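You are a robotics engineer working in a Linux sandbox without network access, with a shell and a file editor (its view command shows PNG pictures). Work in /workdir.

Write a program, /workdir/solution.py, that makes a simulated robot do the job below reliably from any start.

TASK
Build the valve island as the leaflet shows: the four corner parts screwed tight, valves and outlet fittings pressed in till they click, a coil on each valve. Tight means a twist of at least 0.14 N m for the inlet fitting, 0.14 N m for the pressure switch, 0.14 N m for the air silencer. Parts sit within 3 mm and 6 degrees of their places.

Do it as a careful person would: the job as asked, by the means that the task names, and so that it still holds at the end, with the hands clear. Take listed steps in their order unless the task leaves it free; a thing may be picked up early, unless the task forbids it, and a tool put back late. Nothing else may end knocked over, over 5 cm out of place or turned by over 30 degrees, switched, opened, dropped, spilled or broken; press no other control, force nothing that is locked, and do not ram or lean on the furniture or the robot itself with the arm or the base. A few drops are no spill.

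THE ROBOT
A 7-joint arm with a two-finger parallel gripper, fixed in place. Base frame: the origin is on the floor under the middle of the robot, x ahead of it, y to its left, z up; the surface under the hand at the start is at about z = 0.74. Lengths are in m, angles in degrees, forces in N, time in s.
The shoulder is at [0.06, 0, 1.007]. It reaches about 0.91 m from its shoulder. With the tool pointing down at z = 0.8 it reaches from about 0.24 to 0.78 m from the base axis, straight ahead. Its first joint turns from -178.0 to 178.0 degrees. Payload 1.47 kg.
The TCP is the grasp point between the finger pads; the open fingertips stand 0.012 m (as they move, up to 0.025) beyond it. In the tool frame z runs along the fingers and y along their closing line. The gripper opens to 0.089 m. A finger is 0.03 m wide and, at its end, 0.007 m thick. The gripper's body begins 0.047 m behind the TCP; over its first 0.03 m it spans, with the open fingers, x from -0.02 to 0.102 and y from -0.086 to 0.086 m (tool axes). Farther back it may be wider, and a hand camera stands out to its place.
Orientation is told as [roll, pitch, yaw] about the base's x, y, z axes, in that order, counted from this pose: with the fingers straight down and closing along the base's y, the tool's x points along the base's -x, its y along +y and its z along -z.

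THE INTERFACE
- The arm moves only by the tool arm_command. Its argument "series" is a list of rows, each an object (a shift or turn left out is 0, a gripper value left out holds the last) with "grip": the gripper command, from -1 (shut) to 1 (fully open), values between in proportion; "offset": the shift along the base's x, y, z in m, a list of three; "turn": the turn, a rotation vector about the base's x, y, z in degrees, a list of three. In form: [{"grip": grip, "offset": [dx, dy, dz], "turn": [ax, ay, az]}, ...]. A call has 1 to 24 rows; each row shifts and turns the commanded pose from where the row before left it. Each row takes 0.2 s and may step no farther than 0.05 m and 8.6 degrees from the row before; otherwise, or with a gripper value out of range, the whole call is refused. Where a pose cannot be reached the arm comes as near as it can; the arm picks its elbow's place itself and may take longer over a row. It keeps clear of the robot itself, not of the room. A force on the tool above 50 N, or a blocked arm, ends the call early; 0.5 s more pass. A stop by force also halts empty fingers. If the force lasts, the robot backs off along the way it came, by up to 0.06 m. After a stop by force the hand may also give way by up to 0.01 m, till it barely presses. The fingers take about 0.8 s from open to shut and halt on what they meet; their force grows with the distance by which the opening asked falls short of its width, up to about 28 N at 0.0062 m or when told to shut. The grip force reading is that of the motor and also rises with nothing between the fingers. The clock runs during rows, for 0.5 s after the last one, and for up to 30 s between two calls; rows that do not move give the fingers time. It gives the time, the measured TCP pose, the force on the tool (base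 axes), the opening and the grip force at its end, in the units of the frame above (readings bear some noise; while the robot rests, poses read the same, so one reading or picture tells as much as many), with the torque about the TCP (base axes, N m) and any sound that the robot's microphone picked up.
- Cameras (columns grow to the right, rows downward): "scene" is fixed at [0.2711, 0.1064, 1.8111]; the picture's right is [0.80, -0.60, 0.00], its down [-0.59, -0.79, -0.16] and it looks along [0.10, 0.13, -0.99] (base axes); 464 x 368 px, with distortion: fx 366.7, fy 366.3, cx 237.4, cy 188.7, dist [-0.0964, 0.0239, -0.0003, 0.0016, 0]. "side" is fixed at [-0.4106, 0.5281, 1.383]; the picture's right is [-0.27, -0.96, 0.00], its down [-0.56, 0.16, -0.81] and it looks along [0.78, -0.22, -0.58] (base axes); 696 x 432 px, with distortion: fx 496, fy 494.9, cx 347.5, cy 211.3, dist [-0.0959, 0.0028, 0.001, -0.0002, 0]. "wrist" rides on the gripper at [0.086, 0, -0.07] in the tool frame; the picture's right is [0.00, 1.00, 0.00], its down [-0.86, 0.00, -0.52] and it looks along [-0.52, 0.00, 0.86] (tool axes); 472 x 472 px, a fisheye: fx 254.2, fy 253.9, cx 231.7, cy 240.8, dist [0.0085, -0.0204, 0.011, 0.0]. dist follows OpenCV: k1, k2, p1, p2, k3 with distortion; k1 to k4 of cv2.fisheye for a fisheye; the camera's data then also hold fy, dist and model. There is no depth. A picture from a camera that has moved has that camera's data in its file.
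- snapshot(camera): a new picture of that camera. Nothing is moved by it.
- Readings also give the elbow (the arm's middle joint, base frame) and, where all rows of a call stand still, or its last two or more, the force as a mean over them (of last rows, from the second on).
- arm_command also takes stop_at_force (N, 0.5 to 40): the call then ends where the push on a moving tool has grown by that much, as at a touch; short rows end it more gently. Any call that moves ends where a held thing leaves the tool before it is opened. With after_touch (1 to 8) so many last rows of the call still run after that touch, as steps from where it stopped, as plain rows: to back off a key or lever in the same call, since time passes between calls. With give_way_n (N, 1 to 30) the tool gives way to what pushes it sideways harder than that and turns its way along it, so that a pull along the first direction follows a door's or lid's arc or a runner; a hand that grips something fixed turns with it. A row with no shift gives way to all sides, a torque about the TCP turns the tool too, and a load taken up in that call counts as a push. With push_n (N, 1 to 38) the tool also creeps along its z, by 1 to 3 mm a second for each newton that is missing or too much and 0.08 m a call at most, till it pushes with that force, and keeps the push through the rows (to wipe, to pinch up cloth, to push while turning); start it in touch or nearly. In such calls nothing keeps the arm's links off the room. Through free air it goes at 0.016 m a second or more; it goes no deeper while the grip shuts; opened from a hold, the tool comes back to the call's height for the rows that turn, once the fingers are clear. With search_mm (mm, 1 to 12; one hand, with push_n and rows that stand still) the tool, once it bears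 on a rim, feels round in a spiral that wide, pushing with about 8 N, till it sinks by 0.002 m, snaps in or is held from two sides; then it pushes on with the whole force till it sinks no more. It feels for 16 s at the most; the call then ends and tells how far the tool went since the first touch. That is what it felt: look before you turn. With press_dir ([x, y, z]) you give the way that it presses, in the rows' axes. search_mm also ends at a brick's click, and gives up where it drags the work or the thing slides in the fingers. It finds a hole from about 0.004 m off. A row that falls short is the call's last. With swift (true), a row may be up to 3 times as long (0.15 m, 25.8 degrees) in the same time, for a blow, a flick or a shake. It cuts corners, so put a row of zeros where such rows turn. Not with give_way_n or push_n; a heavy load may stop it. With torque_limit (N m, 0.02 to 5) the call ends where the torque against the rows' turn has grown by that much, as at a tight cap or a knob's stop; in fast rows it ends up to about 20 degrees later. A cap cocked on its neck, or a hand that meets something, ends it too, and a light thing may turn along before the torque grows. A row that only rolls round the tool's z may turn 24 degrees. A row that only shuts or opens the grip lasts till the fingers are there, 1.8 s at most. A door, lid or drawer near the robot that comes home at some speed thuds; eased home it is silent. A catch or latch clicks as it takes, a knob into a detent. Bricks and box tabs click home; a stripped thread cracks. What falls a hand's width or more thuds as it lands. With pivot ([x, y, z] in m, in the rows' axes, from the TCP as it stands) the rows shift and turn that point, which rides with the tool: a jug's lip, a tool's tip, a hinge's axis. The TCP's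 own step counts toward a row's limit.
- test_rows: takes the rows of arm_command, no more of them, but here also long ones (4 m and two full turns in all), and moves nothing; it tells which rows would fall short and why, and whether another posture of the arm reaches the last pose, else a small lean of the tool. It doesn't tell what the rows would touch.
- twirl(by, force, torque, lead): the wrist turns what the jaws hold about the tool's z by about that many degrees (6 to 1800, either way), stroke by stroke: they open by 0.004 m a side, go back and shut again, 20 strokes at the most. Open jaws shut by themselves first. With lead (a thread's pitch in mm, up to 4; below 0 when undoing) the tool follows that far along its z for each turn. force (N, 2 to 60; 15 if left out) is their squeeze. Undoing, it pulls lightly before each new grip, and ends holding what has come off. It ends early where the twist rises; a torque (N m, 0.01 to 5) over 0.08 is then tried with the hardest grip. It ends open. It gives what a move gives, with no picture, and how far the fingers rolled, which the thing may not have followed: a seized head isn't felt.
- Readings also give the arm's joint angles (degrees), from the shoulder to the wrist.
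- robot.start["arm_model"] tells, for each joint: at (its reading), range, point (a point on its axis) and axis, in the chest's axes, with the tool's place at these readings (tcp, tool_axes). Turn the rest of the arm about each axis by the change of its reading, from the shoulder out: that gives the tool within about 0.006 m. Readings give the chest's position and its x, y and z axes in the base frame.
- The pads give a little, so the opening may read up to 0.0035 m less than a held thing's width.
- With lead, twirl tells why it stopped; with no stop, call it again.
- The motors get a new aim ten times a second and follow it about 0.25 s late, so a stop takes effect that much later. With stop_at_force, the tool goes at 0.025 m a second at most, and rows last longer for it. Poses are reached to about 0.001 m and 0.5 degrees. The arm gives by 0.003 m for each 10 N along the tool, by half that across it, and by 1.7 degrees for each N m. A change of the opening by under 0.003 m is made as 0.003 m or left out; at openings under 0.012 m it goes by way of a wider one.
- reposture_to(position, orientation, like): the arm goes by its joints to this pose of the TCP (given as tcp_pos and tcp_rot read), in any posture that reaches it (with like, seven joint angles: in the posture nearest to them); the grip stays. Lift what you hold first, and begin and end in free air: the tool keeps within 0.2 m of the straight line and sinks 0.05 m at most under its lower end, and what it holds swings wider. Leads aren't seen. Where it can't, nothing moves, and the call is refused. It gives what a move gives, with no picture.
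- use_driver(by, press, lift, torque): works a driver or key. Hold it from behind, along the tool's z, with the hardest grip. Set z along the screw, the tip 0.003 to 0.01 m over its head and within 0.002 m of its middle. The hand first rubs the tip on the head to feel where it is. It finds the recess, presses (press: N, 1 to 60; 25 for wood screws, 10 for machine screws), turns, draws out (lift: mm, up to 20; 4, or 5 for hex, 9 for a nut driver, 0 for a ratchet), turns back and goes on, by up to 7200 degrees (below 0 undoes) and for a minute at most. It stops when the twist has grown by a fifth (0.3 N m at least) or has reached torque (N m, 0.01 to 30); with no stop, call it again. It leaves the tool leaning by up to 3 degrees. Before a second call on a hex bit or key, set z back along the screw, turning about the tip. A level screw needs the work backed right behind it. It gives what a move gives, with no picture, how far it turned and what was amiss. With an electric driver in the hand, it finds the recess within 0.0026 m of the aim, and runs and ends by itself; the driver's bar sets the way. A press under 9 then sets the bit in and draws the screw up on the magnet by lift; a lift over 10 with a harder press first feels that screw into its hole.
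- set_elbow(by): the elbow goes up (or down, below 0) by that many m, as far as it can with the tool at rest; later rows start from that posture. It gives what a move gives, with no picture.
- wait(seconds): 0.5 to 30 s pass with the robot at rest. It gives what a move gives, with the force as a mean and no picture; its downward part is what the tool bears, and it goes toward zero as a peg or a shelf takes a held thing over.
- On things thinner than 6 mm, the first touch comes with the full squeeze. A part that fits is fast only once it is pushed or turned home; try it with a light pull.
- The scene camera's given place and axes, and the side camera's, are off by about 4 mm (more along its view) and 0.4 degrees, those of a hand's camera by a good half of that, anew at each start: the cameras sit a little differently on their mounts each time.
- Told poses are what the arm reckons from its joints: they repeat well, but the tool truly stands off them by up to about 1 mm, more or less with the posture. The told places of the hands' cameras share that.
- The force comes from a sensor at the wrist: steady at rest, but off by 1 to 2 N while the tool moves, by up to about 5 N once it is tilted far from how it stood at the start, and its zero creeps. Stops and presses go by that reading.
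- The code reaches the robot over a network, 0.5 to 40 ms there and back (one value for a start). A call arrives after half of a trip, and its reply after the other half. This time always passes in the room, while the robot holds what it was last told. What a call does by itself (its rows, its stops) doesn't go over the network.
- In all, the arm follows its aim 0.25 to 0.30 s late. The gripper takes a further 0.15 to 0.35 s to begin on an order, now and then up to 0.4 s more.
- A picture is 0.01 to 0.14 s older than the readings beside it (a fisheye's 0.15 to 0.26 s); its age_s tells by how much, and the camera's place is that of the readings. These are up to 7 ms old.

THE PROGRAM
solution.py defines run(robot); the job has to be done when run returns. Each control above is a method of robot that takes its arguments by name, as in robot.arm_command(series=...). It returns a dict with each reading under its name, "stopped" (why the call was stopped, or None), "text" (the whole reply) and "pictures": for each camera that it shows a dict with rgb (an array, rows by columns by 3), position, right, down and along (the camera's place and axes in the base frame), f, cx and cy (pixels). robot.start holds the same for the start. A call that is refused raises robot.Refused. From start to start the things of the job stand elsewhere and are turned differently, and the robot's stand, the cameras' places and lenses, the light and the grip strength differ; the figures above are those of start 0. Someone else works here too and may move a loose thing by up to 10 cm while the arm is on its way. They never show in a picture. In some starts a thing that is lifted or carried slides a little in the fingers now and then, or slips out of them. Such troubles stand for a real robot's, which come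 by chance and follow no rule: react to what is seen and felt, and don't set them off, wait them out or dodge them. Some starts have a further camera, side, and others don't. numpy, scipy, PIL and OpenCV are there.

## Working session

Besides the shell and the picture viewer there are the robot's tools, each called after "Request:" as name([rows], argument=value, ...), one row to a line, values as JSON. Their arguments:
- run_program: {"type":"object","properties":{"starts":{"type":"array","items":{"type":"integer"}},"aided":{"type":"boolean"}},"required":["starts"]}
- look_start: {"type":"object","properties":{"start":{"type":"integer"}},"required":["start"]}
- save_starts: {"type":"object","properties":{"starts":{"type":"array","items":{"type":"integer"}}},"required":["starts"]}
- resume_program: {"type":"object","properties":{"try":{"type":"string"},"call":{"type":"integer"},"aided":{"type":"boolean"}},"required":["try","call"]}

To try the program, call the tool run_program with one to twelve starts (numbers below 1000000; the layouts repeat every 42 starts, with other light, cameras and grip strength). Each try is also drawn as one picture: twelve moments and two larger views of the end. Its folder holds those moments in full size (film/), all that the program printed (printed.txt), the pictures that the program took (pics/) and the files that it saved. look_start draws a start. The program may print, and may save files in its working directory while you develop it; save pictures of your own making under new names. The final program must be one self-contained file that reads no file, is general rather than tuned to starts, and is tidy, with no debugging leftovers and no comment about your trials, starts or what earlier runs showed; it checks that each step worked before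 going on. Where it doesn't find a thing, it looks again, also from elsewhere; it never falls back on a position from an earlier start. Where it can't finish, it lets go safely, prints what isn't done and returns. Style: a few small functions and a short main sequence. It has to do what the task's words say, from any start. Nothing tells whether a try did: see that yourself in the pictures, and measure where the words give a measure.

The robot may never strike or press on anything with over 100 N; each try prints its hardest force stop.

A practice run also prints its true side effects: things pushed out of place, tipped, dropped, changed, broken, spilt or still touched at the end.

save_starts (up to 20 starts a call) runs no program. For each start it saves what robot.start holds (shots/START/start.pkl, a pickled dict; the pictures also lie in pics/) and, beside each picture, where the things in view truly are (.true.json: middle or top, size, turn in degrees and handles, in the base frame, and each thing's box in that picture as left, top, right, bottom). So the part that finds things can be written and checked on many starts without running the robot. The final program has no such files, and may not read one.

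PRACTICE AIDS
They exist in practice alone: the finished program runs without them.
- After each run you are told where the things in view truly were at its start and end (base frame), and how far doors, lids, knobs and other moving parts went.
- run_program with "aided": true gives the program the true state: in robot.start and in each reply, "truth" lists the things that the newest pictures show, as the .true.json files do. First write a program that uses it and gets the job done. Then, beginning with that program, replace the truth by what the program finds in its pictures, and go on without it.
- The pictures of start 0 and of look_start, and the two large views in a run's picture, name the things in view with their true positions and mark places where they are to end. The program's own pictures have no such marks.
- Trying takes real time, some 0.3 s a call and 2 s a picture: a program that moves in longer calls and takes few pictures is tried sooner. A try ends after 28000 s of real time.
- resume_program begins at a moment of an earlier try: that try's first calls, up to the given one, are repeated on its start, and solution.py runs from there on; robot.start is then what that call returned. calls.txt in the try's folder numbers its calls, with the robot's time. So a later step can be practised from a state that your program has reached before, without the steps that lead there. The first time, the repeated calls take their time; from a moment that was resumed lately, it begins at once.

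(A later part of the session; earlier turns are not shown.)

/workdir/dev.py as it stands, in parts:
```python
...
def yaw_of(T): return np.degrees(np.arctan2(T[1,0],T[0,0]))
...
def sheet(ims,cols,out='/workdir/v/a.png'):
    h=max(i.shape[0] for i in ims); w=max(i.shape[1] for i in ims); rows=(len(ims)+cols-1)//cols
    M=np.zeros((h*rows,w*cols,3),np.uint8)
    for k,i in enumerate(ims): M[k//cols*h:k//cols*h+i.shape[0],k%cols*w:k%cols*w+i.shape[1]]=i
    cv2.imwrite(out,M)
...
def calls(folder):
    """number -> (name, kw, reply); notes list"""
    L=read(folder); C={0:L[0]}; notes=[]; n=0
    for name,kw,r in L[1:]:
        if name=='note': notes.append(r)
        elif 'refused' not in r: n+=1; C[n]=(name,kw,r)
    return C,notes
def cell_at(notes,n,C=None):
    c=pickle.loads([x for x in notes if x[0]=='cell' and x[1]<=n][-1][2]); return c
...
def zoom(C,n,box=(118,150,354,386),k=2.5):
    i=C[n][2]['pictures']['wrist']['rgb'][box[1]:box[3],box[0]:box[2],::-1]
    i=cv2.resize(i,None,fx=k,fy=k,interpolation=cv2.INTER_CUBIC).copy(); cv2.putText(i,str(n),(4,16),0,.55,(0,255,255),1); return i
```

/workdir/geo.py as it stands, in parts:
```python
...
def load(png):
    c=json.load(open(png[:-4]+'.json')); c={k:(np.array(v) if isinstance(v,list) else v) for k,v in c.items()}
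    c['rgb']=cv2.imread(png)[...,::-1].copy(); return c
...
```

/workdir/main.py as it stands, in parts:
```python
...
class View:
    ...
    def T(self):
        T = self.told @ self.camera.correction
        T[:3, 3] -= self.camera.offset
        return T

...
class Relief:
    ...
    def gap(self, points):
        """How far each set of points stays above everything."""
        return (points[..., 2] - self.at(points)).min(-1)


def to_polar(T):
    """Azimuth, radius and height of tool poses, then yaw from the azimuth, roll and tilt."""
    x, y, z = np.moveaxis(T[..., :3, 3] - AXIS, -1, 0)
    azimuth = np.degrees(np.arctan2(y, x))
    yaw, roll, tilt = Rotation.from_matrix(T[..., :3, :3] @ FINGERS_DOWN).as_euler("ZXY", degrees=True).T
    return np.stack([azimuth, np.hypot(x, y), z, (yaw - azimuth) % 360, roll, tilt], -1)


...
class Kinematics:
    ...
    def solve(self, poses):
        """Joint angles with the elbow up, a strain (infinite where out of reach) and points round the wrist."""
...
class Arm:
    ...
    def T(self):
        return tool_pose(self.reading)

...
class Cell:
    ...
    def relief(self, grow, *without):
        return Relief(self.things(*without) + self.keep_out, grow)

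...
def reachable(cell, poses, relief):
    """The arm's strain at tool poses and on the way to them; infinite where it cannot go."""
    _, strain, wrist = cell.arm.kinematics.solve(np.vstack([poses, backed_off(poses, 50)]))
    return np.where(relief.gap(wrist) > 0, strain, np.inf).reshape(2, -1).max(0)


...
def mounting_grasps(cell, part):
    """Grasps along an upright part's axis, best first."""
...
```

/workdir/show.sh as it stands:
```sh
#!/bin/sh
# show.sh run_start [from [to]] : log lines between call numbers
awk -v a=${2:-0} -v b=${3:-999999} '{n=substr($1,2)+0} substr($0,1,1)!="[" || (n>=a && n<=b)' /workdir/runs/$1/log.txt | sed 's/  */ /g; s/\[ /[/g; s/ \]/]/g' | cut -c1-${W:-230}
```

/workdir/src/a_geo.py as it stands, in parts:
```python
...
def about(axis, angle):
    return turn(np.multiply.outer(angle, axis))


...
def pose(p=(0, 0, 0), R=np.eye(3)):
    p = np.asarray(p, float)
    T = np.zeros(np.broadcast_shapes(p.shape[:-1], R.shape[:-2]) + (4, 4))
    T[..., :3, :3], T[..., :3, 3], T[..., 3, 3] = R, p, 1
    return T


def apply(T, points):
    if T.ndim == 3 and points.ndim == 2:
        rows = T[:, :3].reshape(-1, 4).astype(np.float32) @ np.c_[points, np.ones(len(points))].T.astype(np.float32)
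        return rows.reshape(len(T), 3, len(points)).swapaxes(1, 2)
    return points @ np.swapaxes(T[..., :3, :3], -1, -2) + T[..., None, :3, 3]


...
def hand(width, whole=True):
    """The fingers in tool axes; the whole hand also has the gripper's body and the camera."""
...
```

```bash
cd /workdir && cat > t4.py <<'EOF'
from dev import *
C,N=calls('runs/017_start3')
c=cell_at(N,389); c.failed=[]
p=[p for p in c.parts if p.kind=='inlet'][0]
seat=pose([-113,-40,-9])
print('manifold',c.manifold.T[:3,3].round(),yaw_of(c.manifold.T),'leaflet',c.leaflet.T[:3,3].round(),yaw_of(c.leaflet.T))
G=mounting_grasps(c,p); print(len(G))
g=G[0]
yaws=np.arange(0,360,15); poses=seat@pose(R=about(Z,yaws)); tools=c.manifold.T@poses@g.T
rel=c.relief(1,p)
print(to_polar(tools[0]))
print(reachable(c,tools,rel).round(2))
print(rel.gap(apply(tools,hand(round(g.width+5)).hull)).round(1))
print(rel.gap(c.arm.kinematics.solve(tools)[2]).round(1))
EOF
python t4.py; ls shots | tr '\n' ' '; ls shots/1 shots/1/pics; python -c "
import json;d=json.load(open('/workdir/shots/1/pics/000_scene.true.json'));print(json.dumps(d)[:2500])"
```

```text
manifold [430.  58. 767.] -14.946750275332732 leaflet [626. 155. 744.] -86.09722453658743
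44
[ 10.91561789 255.12973525 810.97672235 124.13763183   0.
   0.        ]
[inf inf inf inf inf inf inf inf inf inf inf inf inf inf inf inf inf inf
 inf inf inf inf inf inf]
[19.1 19.1 19.1 19.1 19.1 19.1 19.1 19.1 19.1 19.1 19.1 19.1 19.1 19.1
 19.1 19.1 19.1 19.1 19.1 19.1 19.1 19.1 19.1 19.1]
[136.8 136.8 136.8 136.8 136.8 136.8 136.8 136.8 136.8 136.8 136.8 136.8
 136.8 136.8 136.8 136.8 136.8 136.8 136.8 136.8 136.8 136.8 136.8 136.8]
0 1 10 11 12 13 14 15 16 17 18 19 2 20 21 22 23 24 25 26 27 28 29 3 30 31 32 33 34 35 36 37 38 39 4 5 6 7 8 9 shots/1:
pics
start.pkl

shots/1/pics:
000_scene.json
000_scene.png
000_scene.true.json
000_side.json
000_side.png
000_side.true.json
000_wrist.json
000_wrist.png
000_wrist.true.json
{"time_s": 0.0, "things": [{"name": "valve manifold", "centre": [0.436, 0.002, 0.753], "size": [0.27, 0.136, 0.027], "yaw": 29.0, "tilt": 0, "foot_top_z": [0.74, 0.767], "box": [205, 176, 294, 259]}, {"name": "solenoid coil", "centre": [0.432, 0.362, 0.767], "size": [0.022, 0.022, 0.022], "yaw": 62.0, "tilt": 0, "foot_top_z": [0.756, 0.778], "box": [346, 178, 354, 187]}, {"name": "solenoid coil", "centre": [0.431, 0.269, 0.767], "size": [0.022, 0.022, 0.022], "yaw": 132.0, "tilt": 0, "foot_top_z": [0.756, 0.778], "box": [320, 186, 329, 196]}, {"name": "solenoid coil", "centre": [0.355, 0.253, 0.767], "size": [0.022, 0.022, 0.022], "yaw": -21.0, "tilt": 0, "foot_top_z": [0.756, 0.778], "box": [308, 168, 316, 177]}, {"name": "solenoid coil", "centre": [0.325, 0.412, 0.767], "size": [0.022, 0.022, 0.022], "yaw": 6.0, "tilt": 0, "foot_top_z": [0.756, 0.778], "box": [347, 147, 355, 156]}, {"name": "air valve", "centre": [0.507, 0.41, 0.781], "size": [0.022, 0.054, 0.069], "yaw": -88.0, "tilt": 0, "foot_top_z": [0.747, 0.816], "box": [365, 189, 380, 208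]}, {"name": "outlet fitting", "centre": [0.355, -0.206, 0.761], "size": [0.014, 0.014, 0.029], "yaw": -89.0, "tilt": 0, "foot_top_z": [0.747, 0.776]}, {"name": "outlet fitting", "centre": [0.415, -0.205, 0.761], "size": [0.014, 0.014, 0.029], "yaw": -89.0, "tilt": 0, "foot_top_z": [0.747, 0.776]}, {"name": "air valve", "centre": [0.512, 0.29, 0.781], "size": [0.022, 0.054, 0.069], "yaw": -88.0, "tilt": 0, "foot_top_z": [0.747, 0.816], "box": [333, 200, 348, 220]}, {"name": "outlet fitting", "centre": [0.355, -0.266, 0.761], "size": [0.014, 0.014, 0.029], "yaw": -89.0, "tilt": 0, "foot_top_z": [0.747, 0.776], "box": [161, 215, 166, 221]}, {"name": "outlet fitting", "centre": [0.415, -0.265, 0.761], "size": [0.014, 0.014, 0.029], "yaw": -89.0, "tilt": 0, "foot_top_z": [0.747, 0.776], "box": [166, 231, 171, 237]}, {"name": "air valve", "centre": [0.384, 0.154, 0.774], "size": [0.022, 0.054, 0.069], "yaw": -15.0, "tilt": 34, "foot_top_z": [0.733, 0.816], "box": [279, 184, 297, 191]}, {"name": "outlet fitting", "centre": [0.291, -0.333, 0.747], "size": [0.014, 0.014, 0.029], "yaw": 175.0, "tilt": 90, "foot_top_z": [0.737, 0.757], "box": [136, 205, 145, 210]}, {"name": "outlet fitting", "centre": [0.416, -0.325, 0.761], "size": [0.014, 0.014, 0.029], "yaw": -89.0, "tilt": 0, "foot_top_z": [0.747, 0.776], "box": [148, 237, 153, 243]}, {"name": "air valve", "centre": [0.421, 0.132, 0.751], "size": [0.022, 0.054, 0.069], 
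```

```bash
cd /workdir && cat > t5.py <<'EOF'
from dev import *
def truth(s):
    out={}
    for f in glob.glob(f'shots/{s}/pics/*.true.json'):
        for t in json.load(open(f))['things']: out[(t['name'],tuple(t.get('centre',t.get('top',[0]))))]=t
    return list(out.values())
if __name__=='__main__':
  print(sorted({t['name'] for s in range(40) for t in truth(s)}))
  for s in range(40):
    L=truth(s); m=[t for t in L if t['name']=='valve manifold'][0]
    T=pose(np.array(m['centre'])*1000,about(Z,m['yaw']))
    r=[to_polar(T@pose([x,y,0]))[1] for x in(-113,113) for y in (-40,40)]
    parts=[t for t in L if any(k in t['name'] for k in('coil','air valve','fitting','silencer','switch'))]
    rp=[np.hypot(t['centre'][0]*1000-60,t['centre'][1]*1000) for t in parts]
    lf=[t for t in L if 'leaflet' in t['name'] or 'sheet' in t['name']]
    print(s,np.round(to_polar(T)[:2]),round((m['yaw']-to_polar(T)[0])%180),np.round(sorted(r)),len(parts),round(min(rp)),round(max(rp)),[(t['centre'],t['yaw']) for t in lf])
EOF
python t5.py
```

```text
['air valve', 'outlet fitting', 'solenoid coil', 'valve manifold']
0 [ 47. 472.] 165 [353. 380. 574. 592.] 15 417 689 []
1 [  0. 376.] 29 [258. 309. 465. 495.] 15 359 607 []
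2 [  3. 385.] 96 [350. 375. 429. 449.] 15 353 581 []
3 [  9. 374.] 156 [255. 299. 469. 494.] 15 306 638 []
4 [ 54. 423.] 161 [303. 338. 522. 543.] 15 325 686 []
5 [ 47. 513.] 87 [480. 492. 559. 570.] 15 354 649 []
6 [ 39. 433.] 103 [383. 435. 463. 507.] 15 316 623 []
7 [ 55. 543.] 161 [423. 455. 641. 663.] 15 454 790 []
8 [ 37. 444.] 172 [327. 342. 553. 562.] 15 360 620 []
9 [ 41. 526.] 94 [490. 508. 570. 585.] 15 387 646 []
10 [ 46. 492.] 99 [447. 484. 527. 559.] 15 353 649 []
11 [ 53. 556.] 86 [520. 536. 600. 613.] 15 433 720 []
12 [ 46. 496.] 25 [377. 419. 587. 615.] 15 405 692 []
13 [ 60. 503.] 12 [385. 406. 609. 622.] 15 371 759 []
14 [ 43. 478.] 172 [361. 375. 586. 596.] 15 357 655 []
15 [ 70. 482.] 43 [374. 438. 548. 594.] 15 297 789 []
16 [ 38. 512.] 11 [393. 413. 618. 631.] 15 380 662 []
17 [-12. 389.] 167 [271. 294. 495. 508.] 15 336 544 []
18 [ -9. 352.] 2 [241. 244. 466. 468.] 15 257 543 []
19 [ 16. 424.] 74 [367. 435. 447. 504.] 15 251 668 []
20 [  9. 532.] 175 [417. 426. 643. 649.] 15 396 783 []
21 [ 50. 540.] 166 [421. 446. 643. 660.] 15 454 759 []
22 [ 46. 534.] 167 [415. 438. 638. 653.] 15 391 728 []
23 [ 23. 416.] 163 [297. 328. 517. 536.] 15 259 676 []
24 [ 11. 431.] 11 [313. 333. 538. 550.] 15 335 674 []
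25 [ 55. 490.] 4 [375. 383. 601. 606.] 15 390 752 []
26 [ 46. 462.] 1 [351. 352. 576. 577.] 15 387 649 []
27 [ 50. 445.] 1 [334. 335. 559. 560.] 15 379 662 []
28 [-12. 408.] 126 [316. 391. 458. 512.] 15 307 556 []
29 [ 41. 522.] 100 [474. 516. 554. 590.] 15 505 717 []
30 [ 45. 422.] 98 [382. 415. 461. 489.] 15 381 650 []
31 [ 57. 528.] 82 [484. 517. 564. 592.] 15 363 716 []
32 [ 42. 549.] 160 [429. 463. 646. 669.] 15 446 731 []
33 [ 51. 507.] 180 [396. 397. 621. 622.] 15 381 720 []
34 [ -9. 372.] 25 [253. 298. 466. 492.] 15 373 549 []
35 [ 17. 390.] 141 [280. 344. 464. 505.] 15 249 671 []
36 [ 57. 503.] 9 [386. 402. 611. 621.] 15 394 757 []
37 [ 50. 535.] 130 [436. 506. 587. 641.] 15 470 766 []
38 [  9. 409.] 168 [290. 312. 515. 528.] 15 306 568 []
39 [ 15. 431.] 0 [320. 321. 545. 546.] 15 325 664 []
```

```bash
cd /workdir && for s in 2 4 5 6 7 8; do echo "== $s"; tail -1 runs/017_start$s/printed.txt; W=200 ./show.sh 017_start$s | grep -E "circle" | tr '\n' ' '; echo; W=200 ./show.sh 017_start$s | grep -B1 -E "SLID" | grep "in hand"; ./show.sh 017_start$s | grep seated | sed 's/.*seated//' | tr '\n' ';'; echo; done; head -12 /tmp/top.txt
```

```text
== 2
t 1633.8 real 2130 cpu 300
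[96 195] circle [20] [137 354] circle [20] [159 457] circle [20] [182 574] circle [20] 
 0.6 [0.05 0.02 -1.38]; 0.56 [-0.02 -0.01 -0.83]; 0.87 [-0. 0.05 -0.92]; 0.71 [-0.07 0.04 -0.96]; 0.64 [0.03 0.02 1.84]; 0.67 [0.02 0.03 1.83]; 0.59 [-0.05 -0.08 2.11]; 0.5 [-0.07 -0.06 -0.77]; 0.64 [-0.19 0.01 -0.91]; 0.67 [-0.12 -0.13 -0.97]; 0.6 [-0.22 0.07 -0.7]; 0.63 [-0.1 0.07 -0.56]; 0.65 [-0.09 -0. 0.67]; 0.61 [-0.01 -0.03 -0.4]; 0.62 [0.06 0.05 -0.49]; 0.67 [0.08 0.05 0.74]; 0.64 [-0.04 -0.03 0.96]; 0.72 [0.01 0.08 -0.94]; 0.79 [-0.02 0.04 -0.66]; 0.72 [-0.09 0.09 -0.48];
== 4
t 2317.8 real 3366 cpu 584
[77 164] circle [20] [146 387] circle [20] [169 502] circle [20] [191 606] circle [20] 
[484 1226] in hand 0.54 0.49 first [-0. -0. 0.] slid [0. -0. 5.3] -1.2
[575 1388] in hand 0.68 0.72 first [0. 0.1 -0.5] slid [0.1 0.1 1.8] -0.7
[660 1571] in hand 0.64 0.73 first [0.1 -0.1 -0.4] slid [0.1 -0. 6.3] -1.1
 0.62 [-0.03 0.04 -1.12]; 0.52 [0. -0.01 1.67]; 0.72 [-0.09 0.01 -0.76]; 0.77 [-0.12 -0.03 -1.28]; 0.63 [0.03 -0.05 1.51]; 0.65 [-0.03 -0.05 -0.88]; 0.63 [-0.02 -0.02 -0.71]; 0.67 [0.06 -0.02 -0.76]; 0.64 [0.08 -0.06 -1.14]; 0.74 [-0.12 0.18 -0.25]; 0.6 [-0.14 0.05 -0.27]; 0.6 [-0.26 0.11 0.23]; 0.61 [-0.02 0.17 -1.45]; 0.61 [-0.03 0.08 -1.85]; 0.6 [-0.12 0.08 0.01]; 0.54 [0.07 0.02 -2.49]; 0.67 [0.02 0.05 1.53]; 0.66 [0.07 0.06 1.35]; 0.72 [-0. 0.02 -0.96]; 0.7 [-0.04 -0. 0.19];
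== 5
t 2294.2 real 3311 cpu 767
[55 116] circle [20] [136 382] circle [20] [194 561] circle [20] [237 728] circle [20] 
[370 1047] in hand 0.64 0.82 first [-0. 0.1 1.] slid [-0. -0. 2.1] -0.6
 0.53 [-0.02 0.07 -0.76]; 0.58 [0.01 0.03 -1.13]; 0.69 [0.01 0.01 0.23]; 0.79 [-0.07 -0.01 -1.27]; 0.62 [-0.02 0.03 1.54]; 0.65 [-0.03 0.03 1.33]; 0.57 [0.04 0.05 1.64]; 0.63 [0.02 -0.03 1.44]; 0.65 [-0.02 0.02 -1.]; 0.68 [-0.12 -0.16 -0.77]; 0.62 [-0.11 -0.11 -0.82]; 0.59 [-0.2 -0.05 -0.52]; 0.61 [0.12 0.06 0.63]; 0.66 [0.1 0.01 -0.16]; 0.68 [0.01 0.1 0.73]; 0.68 [0.03 0.1 0.44]; 0.72 [-0.03 -0.02 0.78]; 0.78 [0. -0.01 -0.78]; 0.69 [-0.03 0.02 -0.81]; 0.7 [-0.05 -0. -0.7];
== 6
t 1639.7 real 2316 cpu 324
[76 155] circle [20] [138 368] circle [20] [183 521] circle [20] [206 637] circle [20] 
 0.61 [0.01 0.06 -1.42]; 0.65 [0.02 -0. -1.52]; 0.82 [-0.02 0.01 -1.08]; 0.71 [-0.02 -0.09 -0.63]; 0.63 [0.05 0.06 1.85]; 0.56 [0.02 0.02 -0.86]; 0.58 [0.03 -0.01 1.62]; 0.56 [0.05 0.03 1.48]; 0.53 [-0.07 -0.09 -1.17]; 0.66 [-0.09 -0.25 -0.78]; 0.56 [-0.18 -0.16 -0.64]; 0.55 [-0.18 0.01 -1.04]; 0.65 [-0.09 -0.1 -0.45]; 0.64 [0.14 0.01 0.74]; 0.5 [0.12 0.3 -0.89]; 0.6 [0.01 0.09 1.22]; 0.71 [-0.04 0.04 -0.67]; 0.69 [0.03 -0.03 -1.]; 0.7 [-0.08 0.01 -0.58]; 0.71 [-0.07 -0.01 -0.4];
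== 7
t 1748.9 real 2402 cpu 350
[53 113] circle [20] [95 266] circle [20] [117 367] circle [20] [160 533] circle [20] 
 0.55 [-0.05 0.03 -1.55]; 0.6 [0.05 -0.01 -1.25]; 0.84 [-0.07 0.05 -0.54]; 0.69 [-0.08 0.07 -0.28]; 0.69 [-0.03 0.05 1.77]; 0.67 [-0. 0.05 1.69]; 0.68 [-0.01 0.03 1.6]; 0.62 [0.07 0.04 -0.83]; 0.65 [-0.13 -0.1 -1.11]; 0.67 [0.05 0.02 -0.62]; 0.64 [0.1 -0.07 -0.74]; 0.64 [0. -0.12 -0.65]; 0.57 [-0.08 0.21 -0.03]; 0.57 [-0.02 0.22 0.13]; 0.66 [0. 0.01 -0.25]; 0.65 [-0.02 0.15 0.2]; 0.68 [-0.06 -0.04 -0.84]; 0.66 [-0.03 -0.03 -0.81]; 0.71 [-0.04 -0.12 -0.8]; 0.64 [0.01 -0.06 -0.69];
== 8
t 1588.0 real 2168 cpu 337
[74 148] circle [20] [137 371] circle [20] [160 487] circle [20] [184 594] circle [20] 
[518 1281] in hand 0.5 0.34 first [0. -0. -0.7] slid [-0. 0.1 1.5] 0.1
 0.59 [0.02 0.02 -1.2]; 0.54 [0.01 -0.05 -1.09]; 0.86 [-0. 0.01 -0.59]; 0.67 [-0.09 0.01 -0.41]; 0.66 [-0.03 -0.01 -0.66]; 0.69 [-0.03 0.02 1.56]; 0.66 [0.02 0.03 -0.76]; 0.69 [0.07 0.04 1.59]; 0.65 [0.05 -0. -0.74]; 0.67 [0.07 0.07 -0.7]; 0.62 [-0.09 -0.14 -0.52]; 0.58 [-0.15 0.16 0.34]; 0.63 [-0.04 0.15 0.07]; 0.57 [0.02 0.12 -0.81]; 0.57 [-0.04 -0.06 1.28]; 0.65 [-0.02 -0.03 0.64]; 0.66 [-0.02 0.01 -0.96]; 0.63 [-0.04 -0.01 -0.91]; 0.74 [0.03 -0.05 -0.59]; 0.65 [0. -0.05 0.66];
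top - 12:33:35 up  3:43,  0 users,  load average: 1.35, 3.03, 3.04
Tasks: 113 total, 1 running, 112 sleep, 0 d-sleep, 0 stopped, 0 zombie
%Cpu(s):  0.0 us,  2.4 sy,  0.0 ni, 97.6 id,  0.0 wa,  0.0 hi,  0.0 si,  0.0 st 
MiB Mem :   3984.7 total,   1752.7 free,   2063.1 used,    394.1 buff/cache     
MiB Swap:      0.0 total,      0.0 free,      0.0 used.   1921.7 avail Mem 

  PID USER      PR  NI    VIRT    RES    SHR S  %CPU  %MEM     TIME+ COMMAND
 3818 root      20   0       0      0      0 I   4.9   0.0   0:25.73 kdamond.0
 4320 agent     20   0  624132 244564  52792 S   4.9   6.0   3:00.11 python3.13
    1 root      10 -10   72388  19108   9148 S   0.0   0.5   0:36.69 process_a+
    2 root      20   0       0      0      0 S   0.0   0.0   0:00.01 kthreadd
    3 root      20   0       0      0      0 S   0.0   0.0   0:00.00 pool_work+
```

```bash
cd /workdir && for s in 4 5 6 7; do echo "== $s"; W=220 ./show.sh 017_start$s | grep -B5 -A0 TROUBLE; done
```

```text
== 4
[391 1014] plan white valve [178. 599. 773.] up 1.0 cost 0.0 True 34 [79. 610. 798. 144. -0. 0.] -> False
[395 1020] seen white valve [175. 576. 747.] up 1.0 moved 62.4 keep False q [0.14 0.26] [0.45 0.41] [0.2 0.28]
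[395 1020] plan white valve [175. 576. 773.] up 1.0 cost 0.0 True 34 [79. 587. 798. 57. 0. -0.] -> False
[399 1030] seen white valve [175.3 597.4 747.] up 1.0 moved 60.8 keep False q [0.11 0.67] [0.52 0.54] [0.69 0.75]
[399 1030] plan white valve [176. 598. 773.] up 1.0 cost 0.0 True 34 [79. 608. 798. 144. -0. 0.] -> False
[403 1038] TROUBLE the white valve is not where it was
--
[430 1080] plan white valve [177. 599. 773.] up 1.0 cost 0.0 True 34 [79. 610. 798. 144. -0. 0.] -> False
[434 1115] seen white valve [177.8 593.8 747.] up 1.0 moved 11.7 keep False q [0.19 0.3] [0.45 0.46] [0.15 0.32]
[434 1115] plan white valve [178. 594. 773.] up 1.0 cost 0.0 True 34 [79. 605. 798. 131. -0. 0.] -> False
[438 1121] seen white valve [177.9 597. 747.] up 1.0 moved 10.0 keep False q [0.03 0.37] [0.25 0.33] [0.46 0.51]
[438 1121] plan white valve [178. 597. 773.] up 1.0 cost 0.0 True 34 [79. 609. 798. 144. -0. -0.] -> False
[442 1128] TROUBLE the white valve is not where it was
--
[653 1553] manifold 0.94 [-0.19 -0.13 0.12] yaw -0.01
[653 1553] in hand 0.64 0.1 first [0.1 -0.1 -0.4] slid [0. -0. 1.5] -0.3
[654 1555] over (3.6, 0) h 27.05 off [0.95 1.04] F [-2.8 1.1 0.2] 
[655 1558] pushed h 8.06 off [0.51 1.4] F [-0.3 -0.2 -5.1] 
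[656 1562] again h 8.05 off [0.22 1.57] F [-0.7 1.3 -8.4] 
[657 1563] TROUBLE the coil did not go in
--
[693 1626] MOUNT ('coil', 63, 12, 33.5)
[693 1626] plan coil [178. 475. 767.] up 1.0 cost 0.09 True 34 [76. 490. 787. 301. -0. 0.] -> False
[697 1651] seen coil [177.9 474.7 756.] up 1.0 moved 0.7 keep True q [0.65 0.71] [0.6 0.62] [0.62 0.63]
[701 1660] grip 22.9 for 22.4 short 0 F [0.27 0.33 -0.58]
[702 1660] held off [-3.96 -0.85 0.48]
[703 1662] TROUBLE the part slipped out of the jaws
--
[842 1959] set down [-0.1 0.3 0.5] F [-0.4 0.4 -0.9]
[845 1964] plan blue fitting [488. -5. 747.] up 0.0 cost 0.35 True 26 [-2. 424. 768. 244. 0. -5.] -> [5. 454. 784. 177. -0. -5.]
[849 1974] seen blue fitting [479.9 -21. 747.] up -0.0 moved 1.7 keep True q [0.62 0.63] [0.63 0.63] [0.62 0.63]
[853 1981] grip 14.1 for 14.0 short 0 F [-0.21 0.64 -1.43]
[854 1981] held off [-2.18 0.99 -0.58]
[856 1985] TROUBLE the part slipped out of the jaws
--
[898 2078] set down [0.1 -0.5 -0.4] F [-0.1 0.7 -1.]
[901 2083] plan blue fitting [544. 233. 763.] up -0.0 cost 1.47 True 26 [27. 531. 787. 306. 0. -30.] -> [24. 554. 783. 296. 0. 60.]
[905 2093] seen blue fitting [559. 225.8 762.9] up 0.0 moved 1.1 keep True q [0.64 0.66] [0.65 0.66] [0.66 0.7]
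[909 2100] grip 14.1 for 14.0 short 0 F [-0.42 0.5 -1.49]
[910 2100] held off [-2.76 -0.39 0.71]
[911 2102] TROUBLE the part slipped out of the jaws
== 5
[61 203] MOUNT ('silencer', 113, 40, -9)
[61 203] plan silencer [725. 242. 752.] up 0.0 cost 0.05 True 35 [21. 706. 768. 284. 0. -5.] -> [20. 564. 784. 124. -0. -5.]
[65 233] seen silencer [739.8 220. 751.7] up 0.0 moved 0.5 keep True q [0.81 0.78] [0.46 0.47] [0.44 0.49]
[69 241] grip 21.6 for 21.1 short 0 F [-0.35 -0.36 0.65]
[70 241] held off [0.25 0.48 0.28]
[72 247] TROUBLE the part slipped out of the jaws
--
[290 883] MOUNT ('orange fitting', 21, 52, -9)
[290 883] plan orange fitting [498. 155. 763.] up 1.0 cost 0.13 True 26 [19. 465. 787. 66. -0. 0.] -> False
[294 888] seen orange fitting [498.1 155.4 747.] up 1.0 moved 0.5 keep True q [0.63 0.66] [0.77 0.86] [0.75 0.85]
[298 896] grip 13.9 for 13.8 short 0 F [-0.46 -0.25 0.1]
[299 896] held off [-0.01 -0.28 -0.71]
[301 901] TROUBLE the part slipped out of the jaws
--
[508 1287] pushed h 0.53 off [-0.07 -0.44] F [0.2 1.2 -4.9] 
[512 1292] manifold 0.93 [-0.07 -0.14 -0.38] yaw -0.05
[512 1292] seated 0.66 [0.1 0.01 -0.16]
[512 1292] MOUNT ('coil', 21, 12, 33.5)
[512 1292] plan coil [208. 348. 751.] up 0.0 cost 0.94 True 34 [69. 385. 771. 245. 0. -25.] -> [75. 546. 783. 65. 0. 65.]
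[517 1307] TROUBLE the coil is not where it was
--
[563 1404] plan coil [-4. 486. 751.] up 0.0 cost 1.63 True 34 [99. 479. 771. 303. 0. -35.] -> [93. 513. 787. 93. -0. 55.]
[566 1418] elbow 20 26.7 [0.1 -0.4 -0.5]
[570 1421] seen coil [-12. 478.3 751.4] up -0.0 moved 0.6 keep True q [0.66 0.61] [0.69 0.7] [0.67 0.7]
[574 1429] grip 22.1 for 22.4 short 0 F [-1.08 -0.99 -0.62]
[575 1429] held off [-0.35 0.28 0.04]
[576 1431] TROUBLE no free way
--
[832 2079] pushed h 1.17 off [-0.19 0.23] F [-1.5 -0.7 -5.5] 
[833 2082] press 24 h -0.33 off [-0.02 -0.13] F [-3.2 -1.2 -21.5] : snap
[838 2089] manifold 0.94 [-0.03 -0.11 -0.32] yaw 0.06
[838 2089] seated 0.69 [-0.03 0.02 -0.81]
[838 2089] MOUNT ('blue fitting', 63, -52, -9)
[838 2089] TROUBLE no way to take a blue fitting
== 6
[516 1267] plan coil [103. 565. 767.] up 1.0 cost 0.0 True 34 [86. 567. 787. 298. -0. -0.] -> False
[519 1279] elbow 17 11.7 [-0.4 0.2 -0.6]
[523 1281] seen coil [101.7 564.8 756.] up 1.0 moved 1.0 keep True q [0.75 0.75] [0.61 0.58] [0.6 0.61]
[527 1289] grip 23.5 for 22.4 short 0 F [0.37 0.06 0.19]
[528 1289] held off [-0.55 0.06 -0.61]
[529 1291] TROUBLE the part slipped out of the jaws
== 7
[537 1300] pushed h 0.68 off [0.56 -0.47] F [0.8 0.8 -5.5] 
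[541 1305] manifold 0.94 [-0.14 0.06 -0.05] yaw -0.03
[541 1305] seated 0.57 [-0.02 0.22 0.13]
[541 1305] MOUNT ('coil', 21, 12, 33.5)
[541 1305] plan coil [133. 572. 767.] up 1.0 cost 0.0 True 34 [83. 576. 787. 142. 0. 0.] -> False
[545 1311] TROUBLE the coil is not where it was
```

```bash
cd /workdir && W=220 ./show.sh 017_start4 620 735; cat > t4.py <<'EOF'
from dev import *
C,N=calls('runs/017_start4')
for n in range(693,705):
    name,kw,r=C[n]
    if 'tcp_pos' in r: print(n,name,len(kw.get('series',[])),{k:v for k,v in kw.items() if k!='series'},np.round(np.array(r['tcp_pos'])*1000,1),r['tcp_rot'],r['joint angles'],r['width'],r['stopped'], np.round(np.sum([x.get('offset',[0,0,0]) for x in kw.get('series',[{}])],0)*1000,1))
    else: print(n,name,np.round(np.array(r['pictures']['wrist']['position'])*1000,1),r['pictures']['wrist'].get('age_s'))
sheet([zoom(C,n,k=2) for n in C if C[n][0]=='snapshot' and (620<n<662 or 693<n<705)],5)
EOF
python t4.py
```

```text
[620 1475] pushed h 8.26 off [-0.33 1.46] F [-2.5 0.5 -5.3] 
[621 1479] again h 7.73 off [-0.32 1.67] F [-0.7 1.4 -8.1] 
[623 1480] manifold 0.95 [0.14 -0.12 -0.] yaw -0.03
[623 1480] in hand 0.64 0.1 first [0.1 -0.1 -0.4] slid [0. 0. 1.3] 0.0
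[624 1483] over (0, 0) h 27.87 off [-0.54 0.5] F [-0.5 0.5 1.3] 
[625 1486] pushed h 8.04 off [0.29 1.28] F [-0.4 0.7 -4.6] 
[626 1490] again h 7.95 off [-0.1 1.16] F [0.5 0.2 -6.8] 
[628 1491] manifold 0.95 [-0.02 -0.16 -0.24] yaw 0.01
[628 1491] in hand 0.64 0.09 first [0.1 -0.1 -0.4] slid [0. -0. 1.2] -0.0
[629 1494] over (-1.8, 0) h 27.82 off [-1.95 0.32] F [1.2 1.4 1.] 
[630 1497] pushed h 8.21 off [-0.54 1.03] F [0.6 0.8 -4.4] 
[631 1501] again h 8.12 off [-0.53 1.11] F [-0.5 1.6 -8.] 
[633 1502] manifold 0.95 [0.17 0.16 0.26] yaw 0.01
[633 1502] in hand 0.64 0.09 first [0.1 -0.1 -0.4] slid [0. 0. 1.8] 0.1
[634 1505] over (1.8, 0) h 27.79 off [0.58 0.55] F [-1.9 1.8 0.5] 
[635 1509] pushed h 8.06 off [0.42 1.12] F [-0.5 -0.5 -4.5] 
[636 1513] again h 7.94 off [-0.27 0.96] F [-0.7 -1. -7.] 
[638 1514] manifold 0.95 [-0.18 0.01 -0.05] yaw -0.01
[638 1514] in hand 0.64 0.1 first [0.1 -0.1 -0.4] slid [0. -0. 1.4] -0.3
[639 1517] over (0, 1.5) h 27.82 off [-0.64 1.28] F [-0.5 -0.2 1.3] 
[640 1521] pushed h 7.91 off [0.08 1.72] F [-0.3 -0.2 -4.6] 
[641 1525] again h 7.70 off [-0.22 1.17] F [-0.3 -0.4 -6.9] 
[643 1526] manifold 0.95 [-0.06 -0. -0.12] yaw -0.0
[643 1526] in hand 0.64 0.11 first [0.1 -0.1 -0.4] slid [0. 0.1 1.3] -0.3
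[644 1531] over (0, -1.5) h 28.15 off [-1.72 0.14] F [-0.1 2.8 1.4] 
[645 1535] pushed h 7.83 off [-0.5 0.72] F [0.1 0.8 -4.1] 
[646 1539] again h 7.72 off [-0.43 1.42] F [0. 0.8 -7.3] 
[648 1540] manifold 0.95 [0.15 -0.01 -0.01] yaw 0.02
[648 1540] in hand 0.64 0.08 first [0.1 -0.1 -0.4] slid [0. 0.1 1.9] -0.1
[649 1544] over (-3.6, 0) h 28.33 off [-2.98 0.52] F [2.5 0.7 0.3] 
[650 1548] pushed h 7.93 off [-0.99 0.72] F [0.5 0.9 -4.4] 
[651 1552] again h 7.83 off [-0.9 1.29] F [0.2 1.2 -7.9] 
[653 1553] manifold 0.94 [-0.19 -0.13 0.12] yaw -0.01
[653 1553] in hand 0.64 0.1 first [0.1 -0.1 -0.4] slid [0. -0. 1.5] -0.3
[654 1555] over (3.6, 0) h 27.05 off [0.95 1.04] F [-2.8 1.1 0.2] 
[655 1558] pushed h 8.06 off [0.51 1.4] F [-0.3 -0.2 -5.1] 
[656 1562] again h 8.05 off [0.22 1.57] F [-0.7 1.3 -8.4] 
[657 1563] TROUBLE the coil did not go in
[660 1571] in hand 0.64 0.73 first [0.1 -0.1 -0.4] slid [0.1 -0. 6.3] -1.1
[660 1571] SLID
[662 1575] set down [-0.1 0.2 1.1] F [0. 0.1 -0.4]
[669 1589] options [(1.7, [305.0, 345.0]), (0.63, [271.0, 320.0]), (0.43, [299.0, 349.0])]
[693 1626] survey 5 of 5 blue fitting [463, 277, 747] -0.00 q0.66; blue fitting [488, -5, 747] 0.00 q0.50
[693 1626] MOUNT ('coil', 63, 12, 33.5)
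[693 1626] plan coil [178. 475. 767.] up 1.0 cost 0.09 True 34 [76. 490. 787. 301. -0. 0.] -> False
[697 1651] seen coil [177.9 474.7 756.] up 1.0 moved 0.7 keep True q [0.65 0.71] [0.6 0.62] [0.62 0.63]
[701 1660] grip 22.9 for 22.4 short 0 F [0.27 0.33 -0.58]
[702 1660] held off [-3.96 -0.85 0.48]
[703 1662] TROUBLE the part slipped out of the jaws
[708 1674] options [(1.71, [305.0, 345.0]), (0.6, [271.0, 320.0]), (0.29, [313.0, 336.0])]
[716 1688] elbow 12 34.3 [-0. -0.4 0.1]
[734 1713] survey 5 of 5 coil [166, 484, 767] 0.00 q0.64; blue fitting [462, 276, 747] -0.00 q0.62; blue fitting [488, -5, 747] 0.00 q0.51
[734 1713] MOUNT ('coil', 63, 12, 33.5)
[734 1713] plan coil [166. 484. 767.] up 0.0 cost 1.03 True 34 [79. 503. 787. 243. 0. -30.] -> [79. 538. 784. 287. -0. 60.]
693 snapshot [ 668.8  275.4 1005.9] 0.227
694 arm_command 21 {} [259.5 499.5 847.7] [0.0, -0.1, 16.9] [37.6, 24.6, 33.8, 110.0, -17.6, 50.4, -116.6] 0.0349 None [-347.3  286.6  -89.3]
695 snapshot [174.7 472.7 916.2] 0.221
696 arm_command 4 {} [177.9 474.5 833.4] [0.0, 0.0, 17.0] [39.6, 17.9, 37.7, 122.4, -15.6, 44.3, -109.8] 0.0349 None [-82.  -25.  -14.7]
697 snapshot [ 93.4 447.5 901.9] 0.222
698 arm_command 3 {'stop_at_force': 6} [177.4 474.2 822.8] [0.0, 0.0, 17.0] [40.1, 19.2, 37.1, 122.9, -16.9, 42.9, -108.8] 0.0349 None [ -0.3  -0.  -10.5]
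699 arm_command 5 {'stop_at_force': 6} [177.2 474.2 787.3] [0.0, 0.0, 17.0] [42.2, 23.8, 34.4, 123.5, -21.5, 38.5, -105.6] 0.0349 None [  0.  -0. -35.]
700 arm_command 1 {} [177.2 474.2 787.4] [0.0, 0.0, 17.0] [42.2, 23.8, 34.4, 123.5, -21.5, 38.5, -105.6] 0.0229 None [0 0 0]
701 arm_command 2 {} [177.2 474.2 787.4] [0.0, 0.0, 17.0] [42.2, 23.8, 34.4, 123.5, -21.5, 38.5, -105.6] 0.0229 None [0 0 0]
702 snapshot [ 92.6 447.2 856.3] 0.237
703 arm_command 4 {'stop_at_force': 25} [177.3 475.  817.7] [0.0, 0.0, 17.0] [40.2, 20.1, 37.0, 122.8, -17.8, 42.4, -108.2] 0.0 stopped in row 4: the held thing left the tool; the commanded pose is now the measured one [-0.  0. 30.]
704 arm_command 1 {} [177.3 475.  817.7] [0.0, 0.0, 17.0] [40.2, 20.1, 37.0, 122.8, -17.8, 42.4, -108.2] 0.008 None [0 0 0]
```

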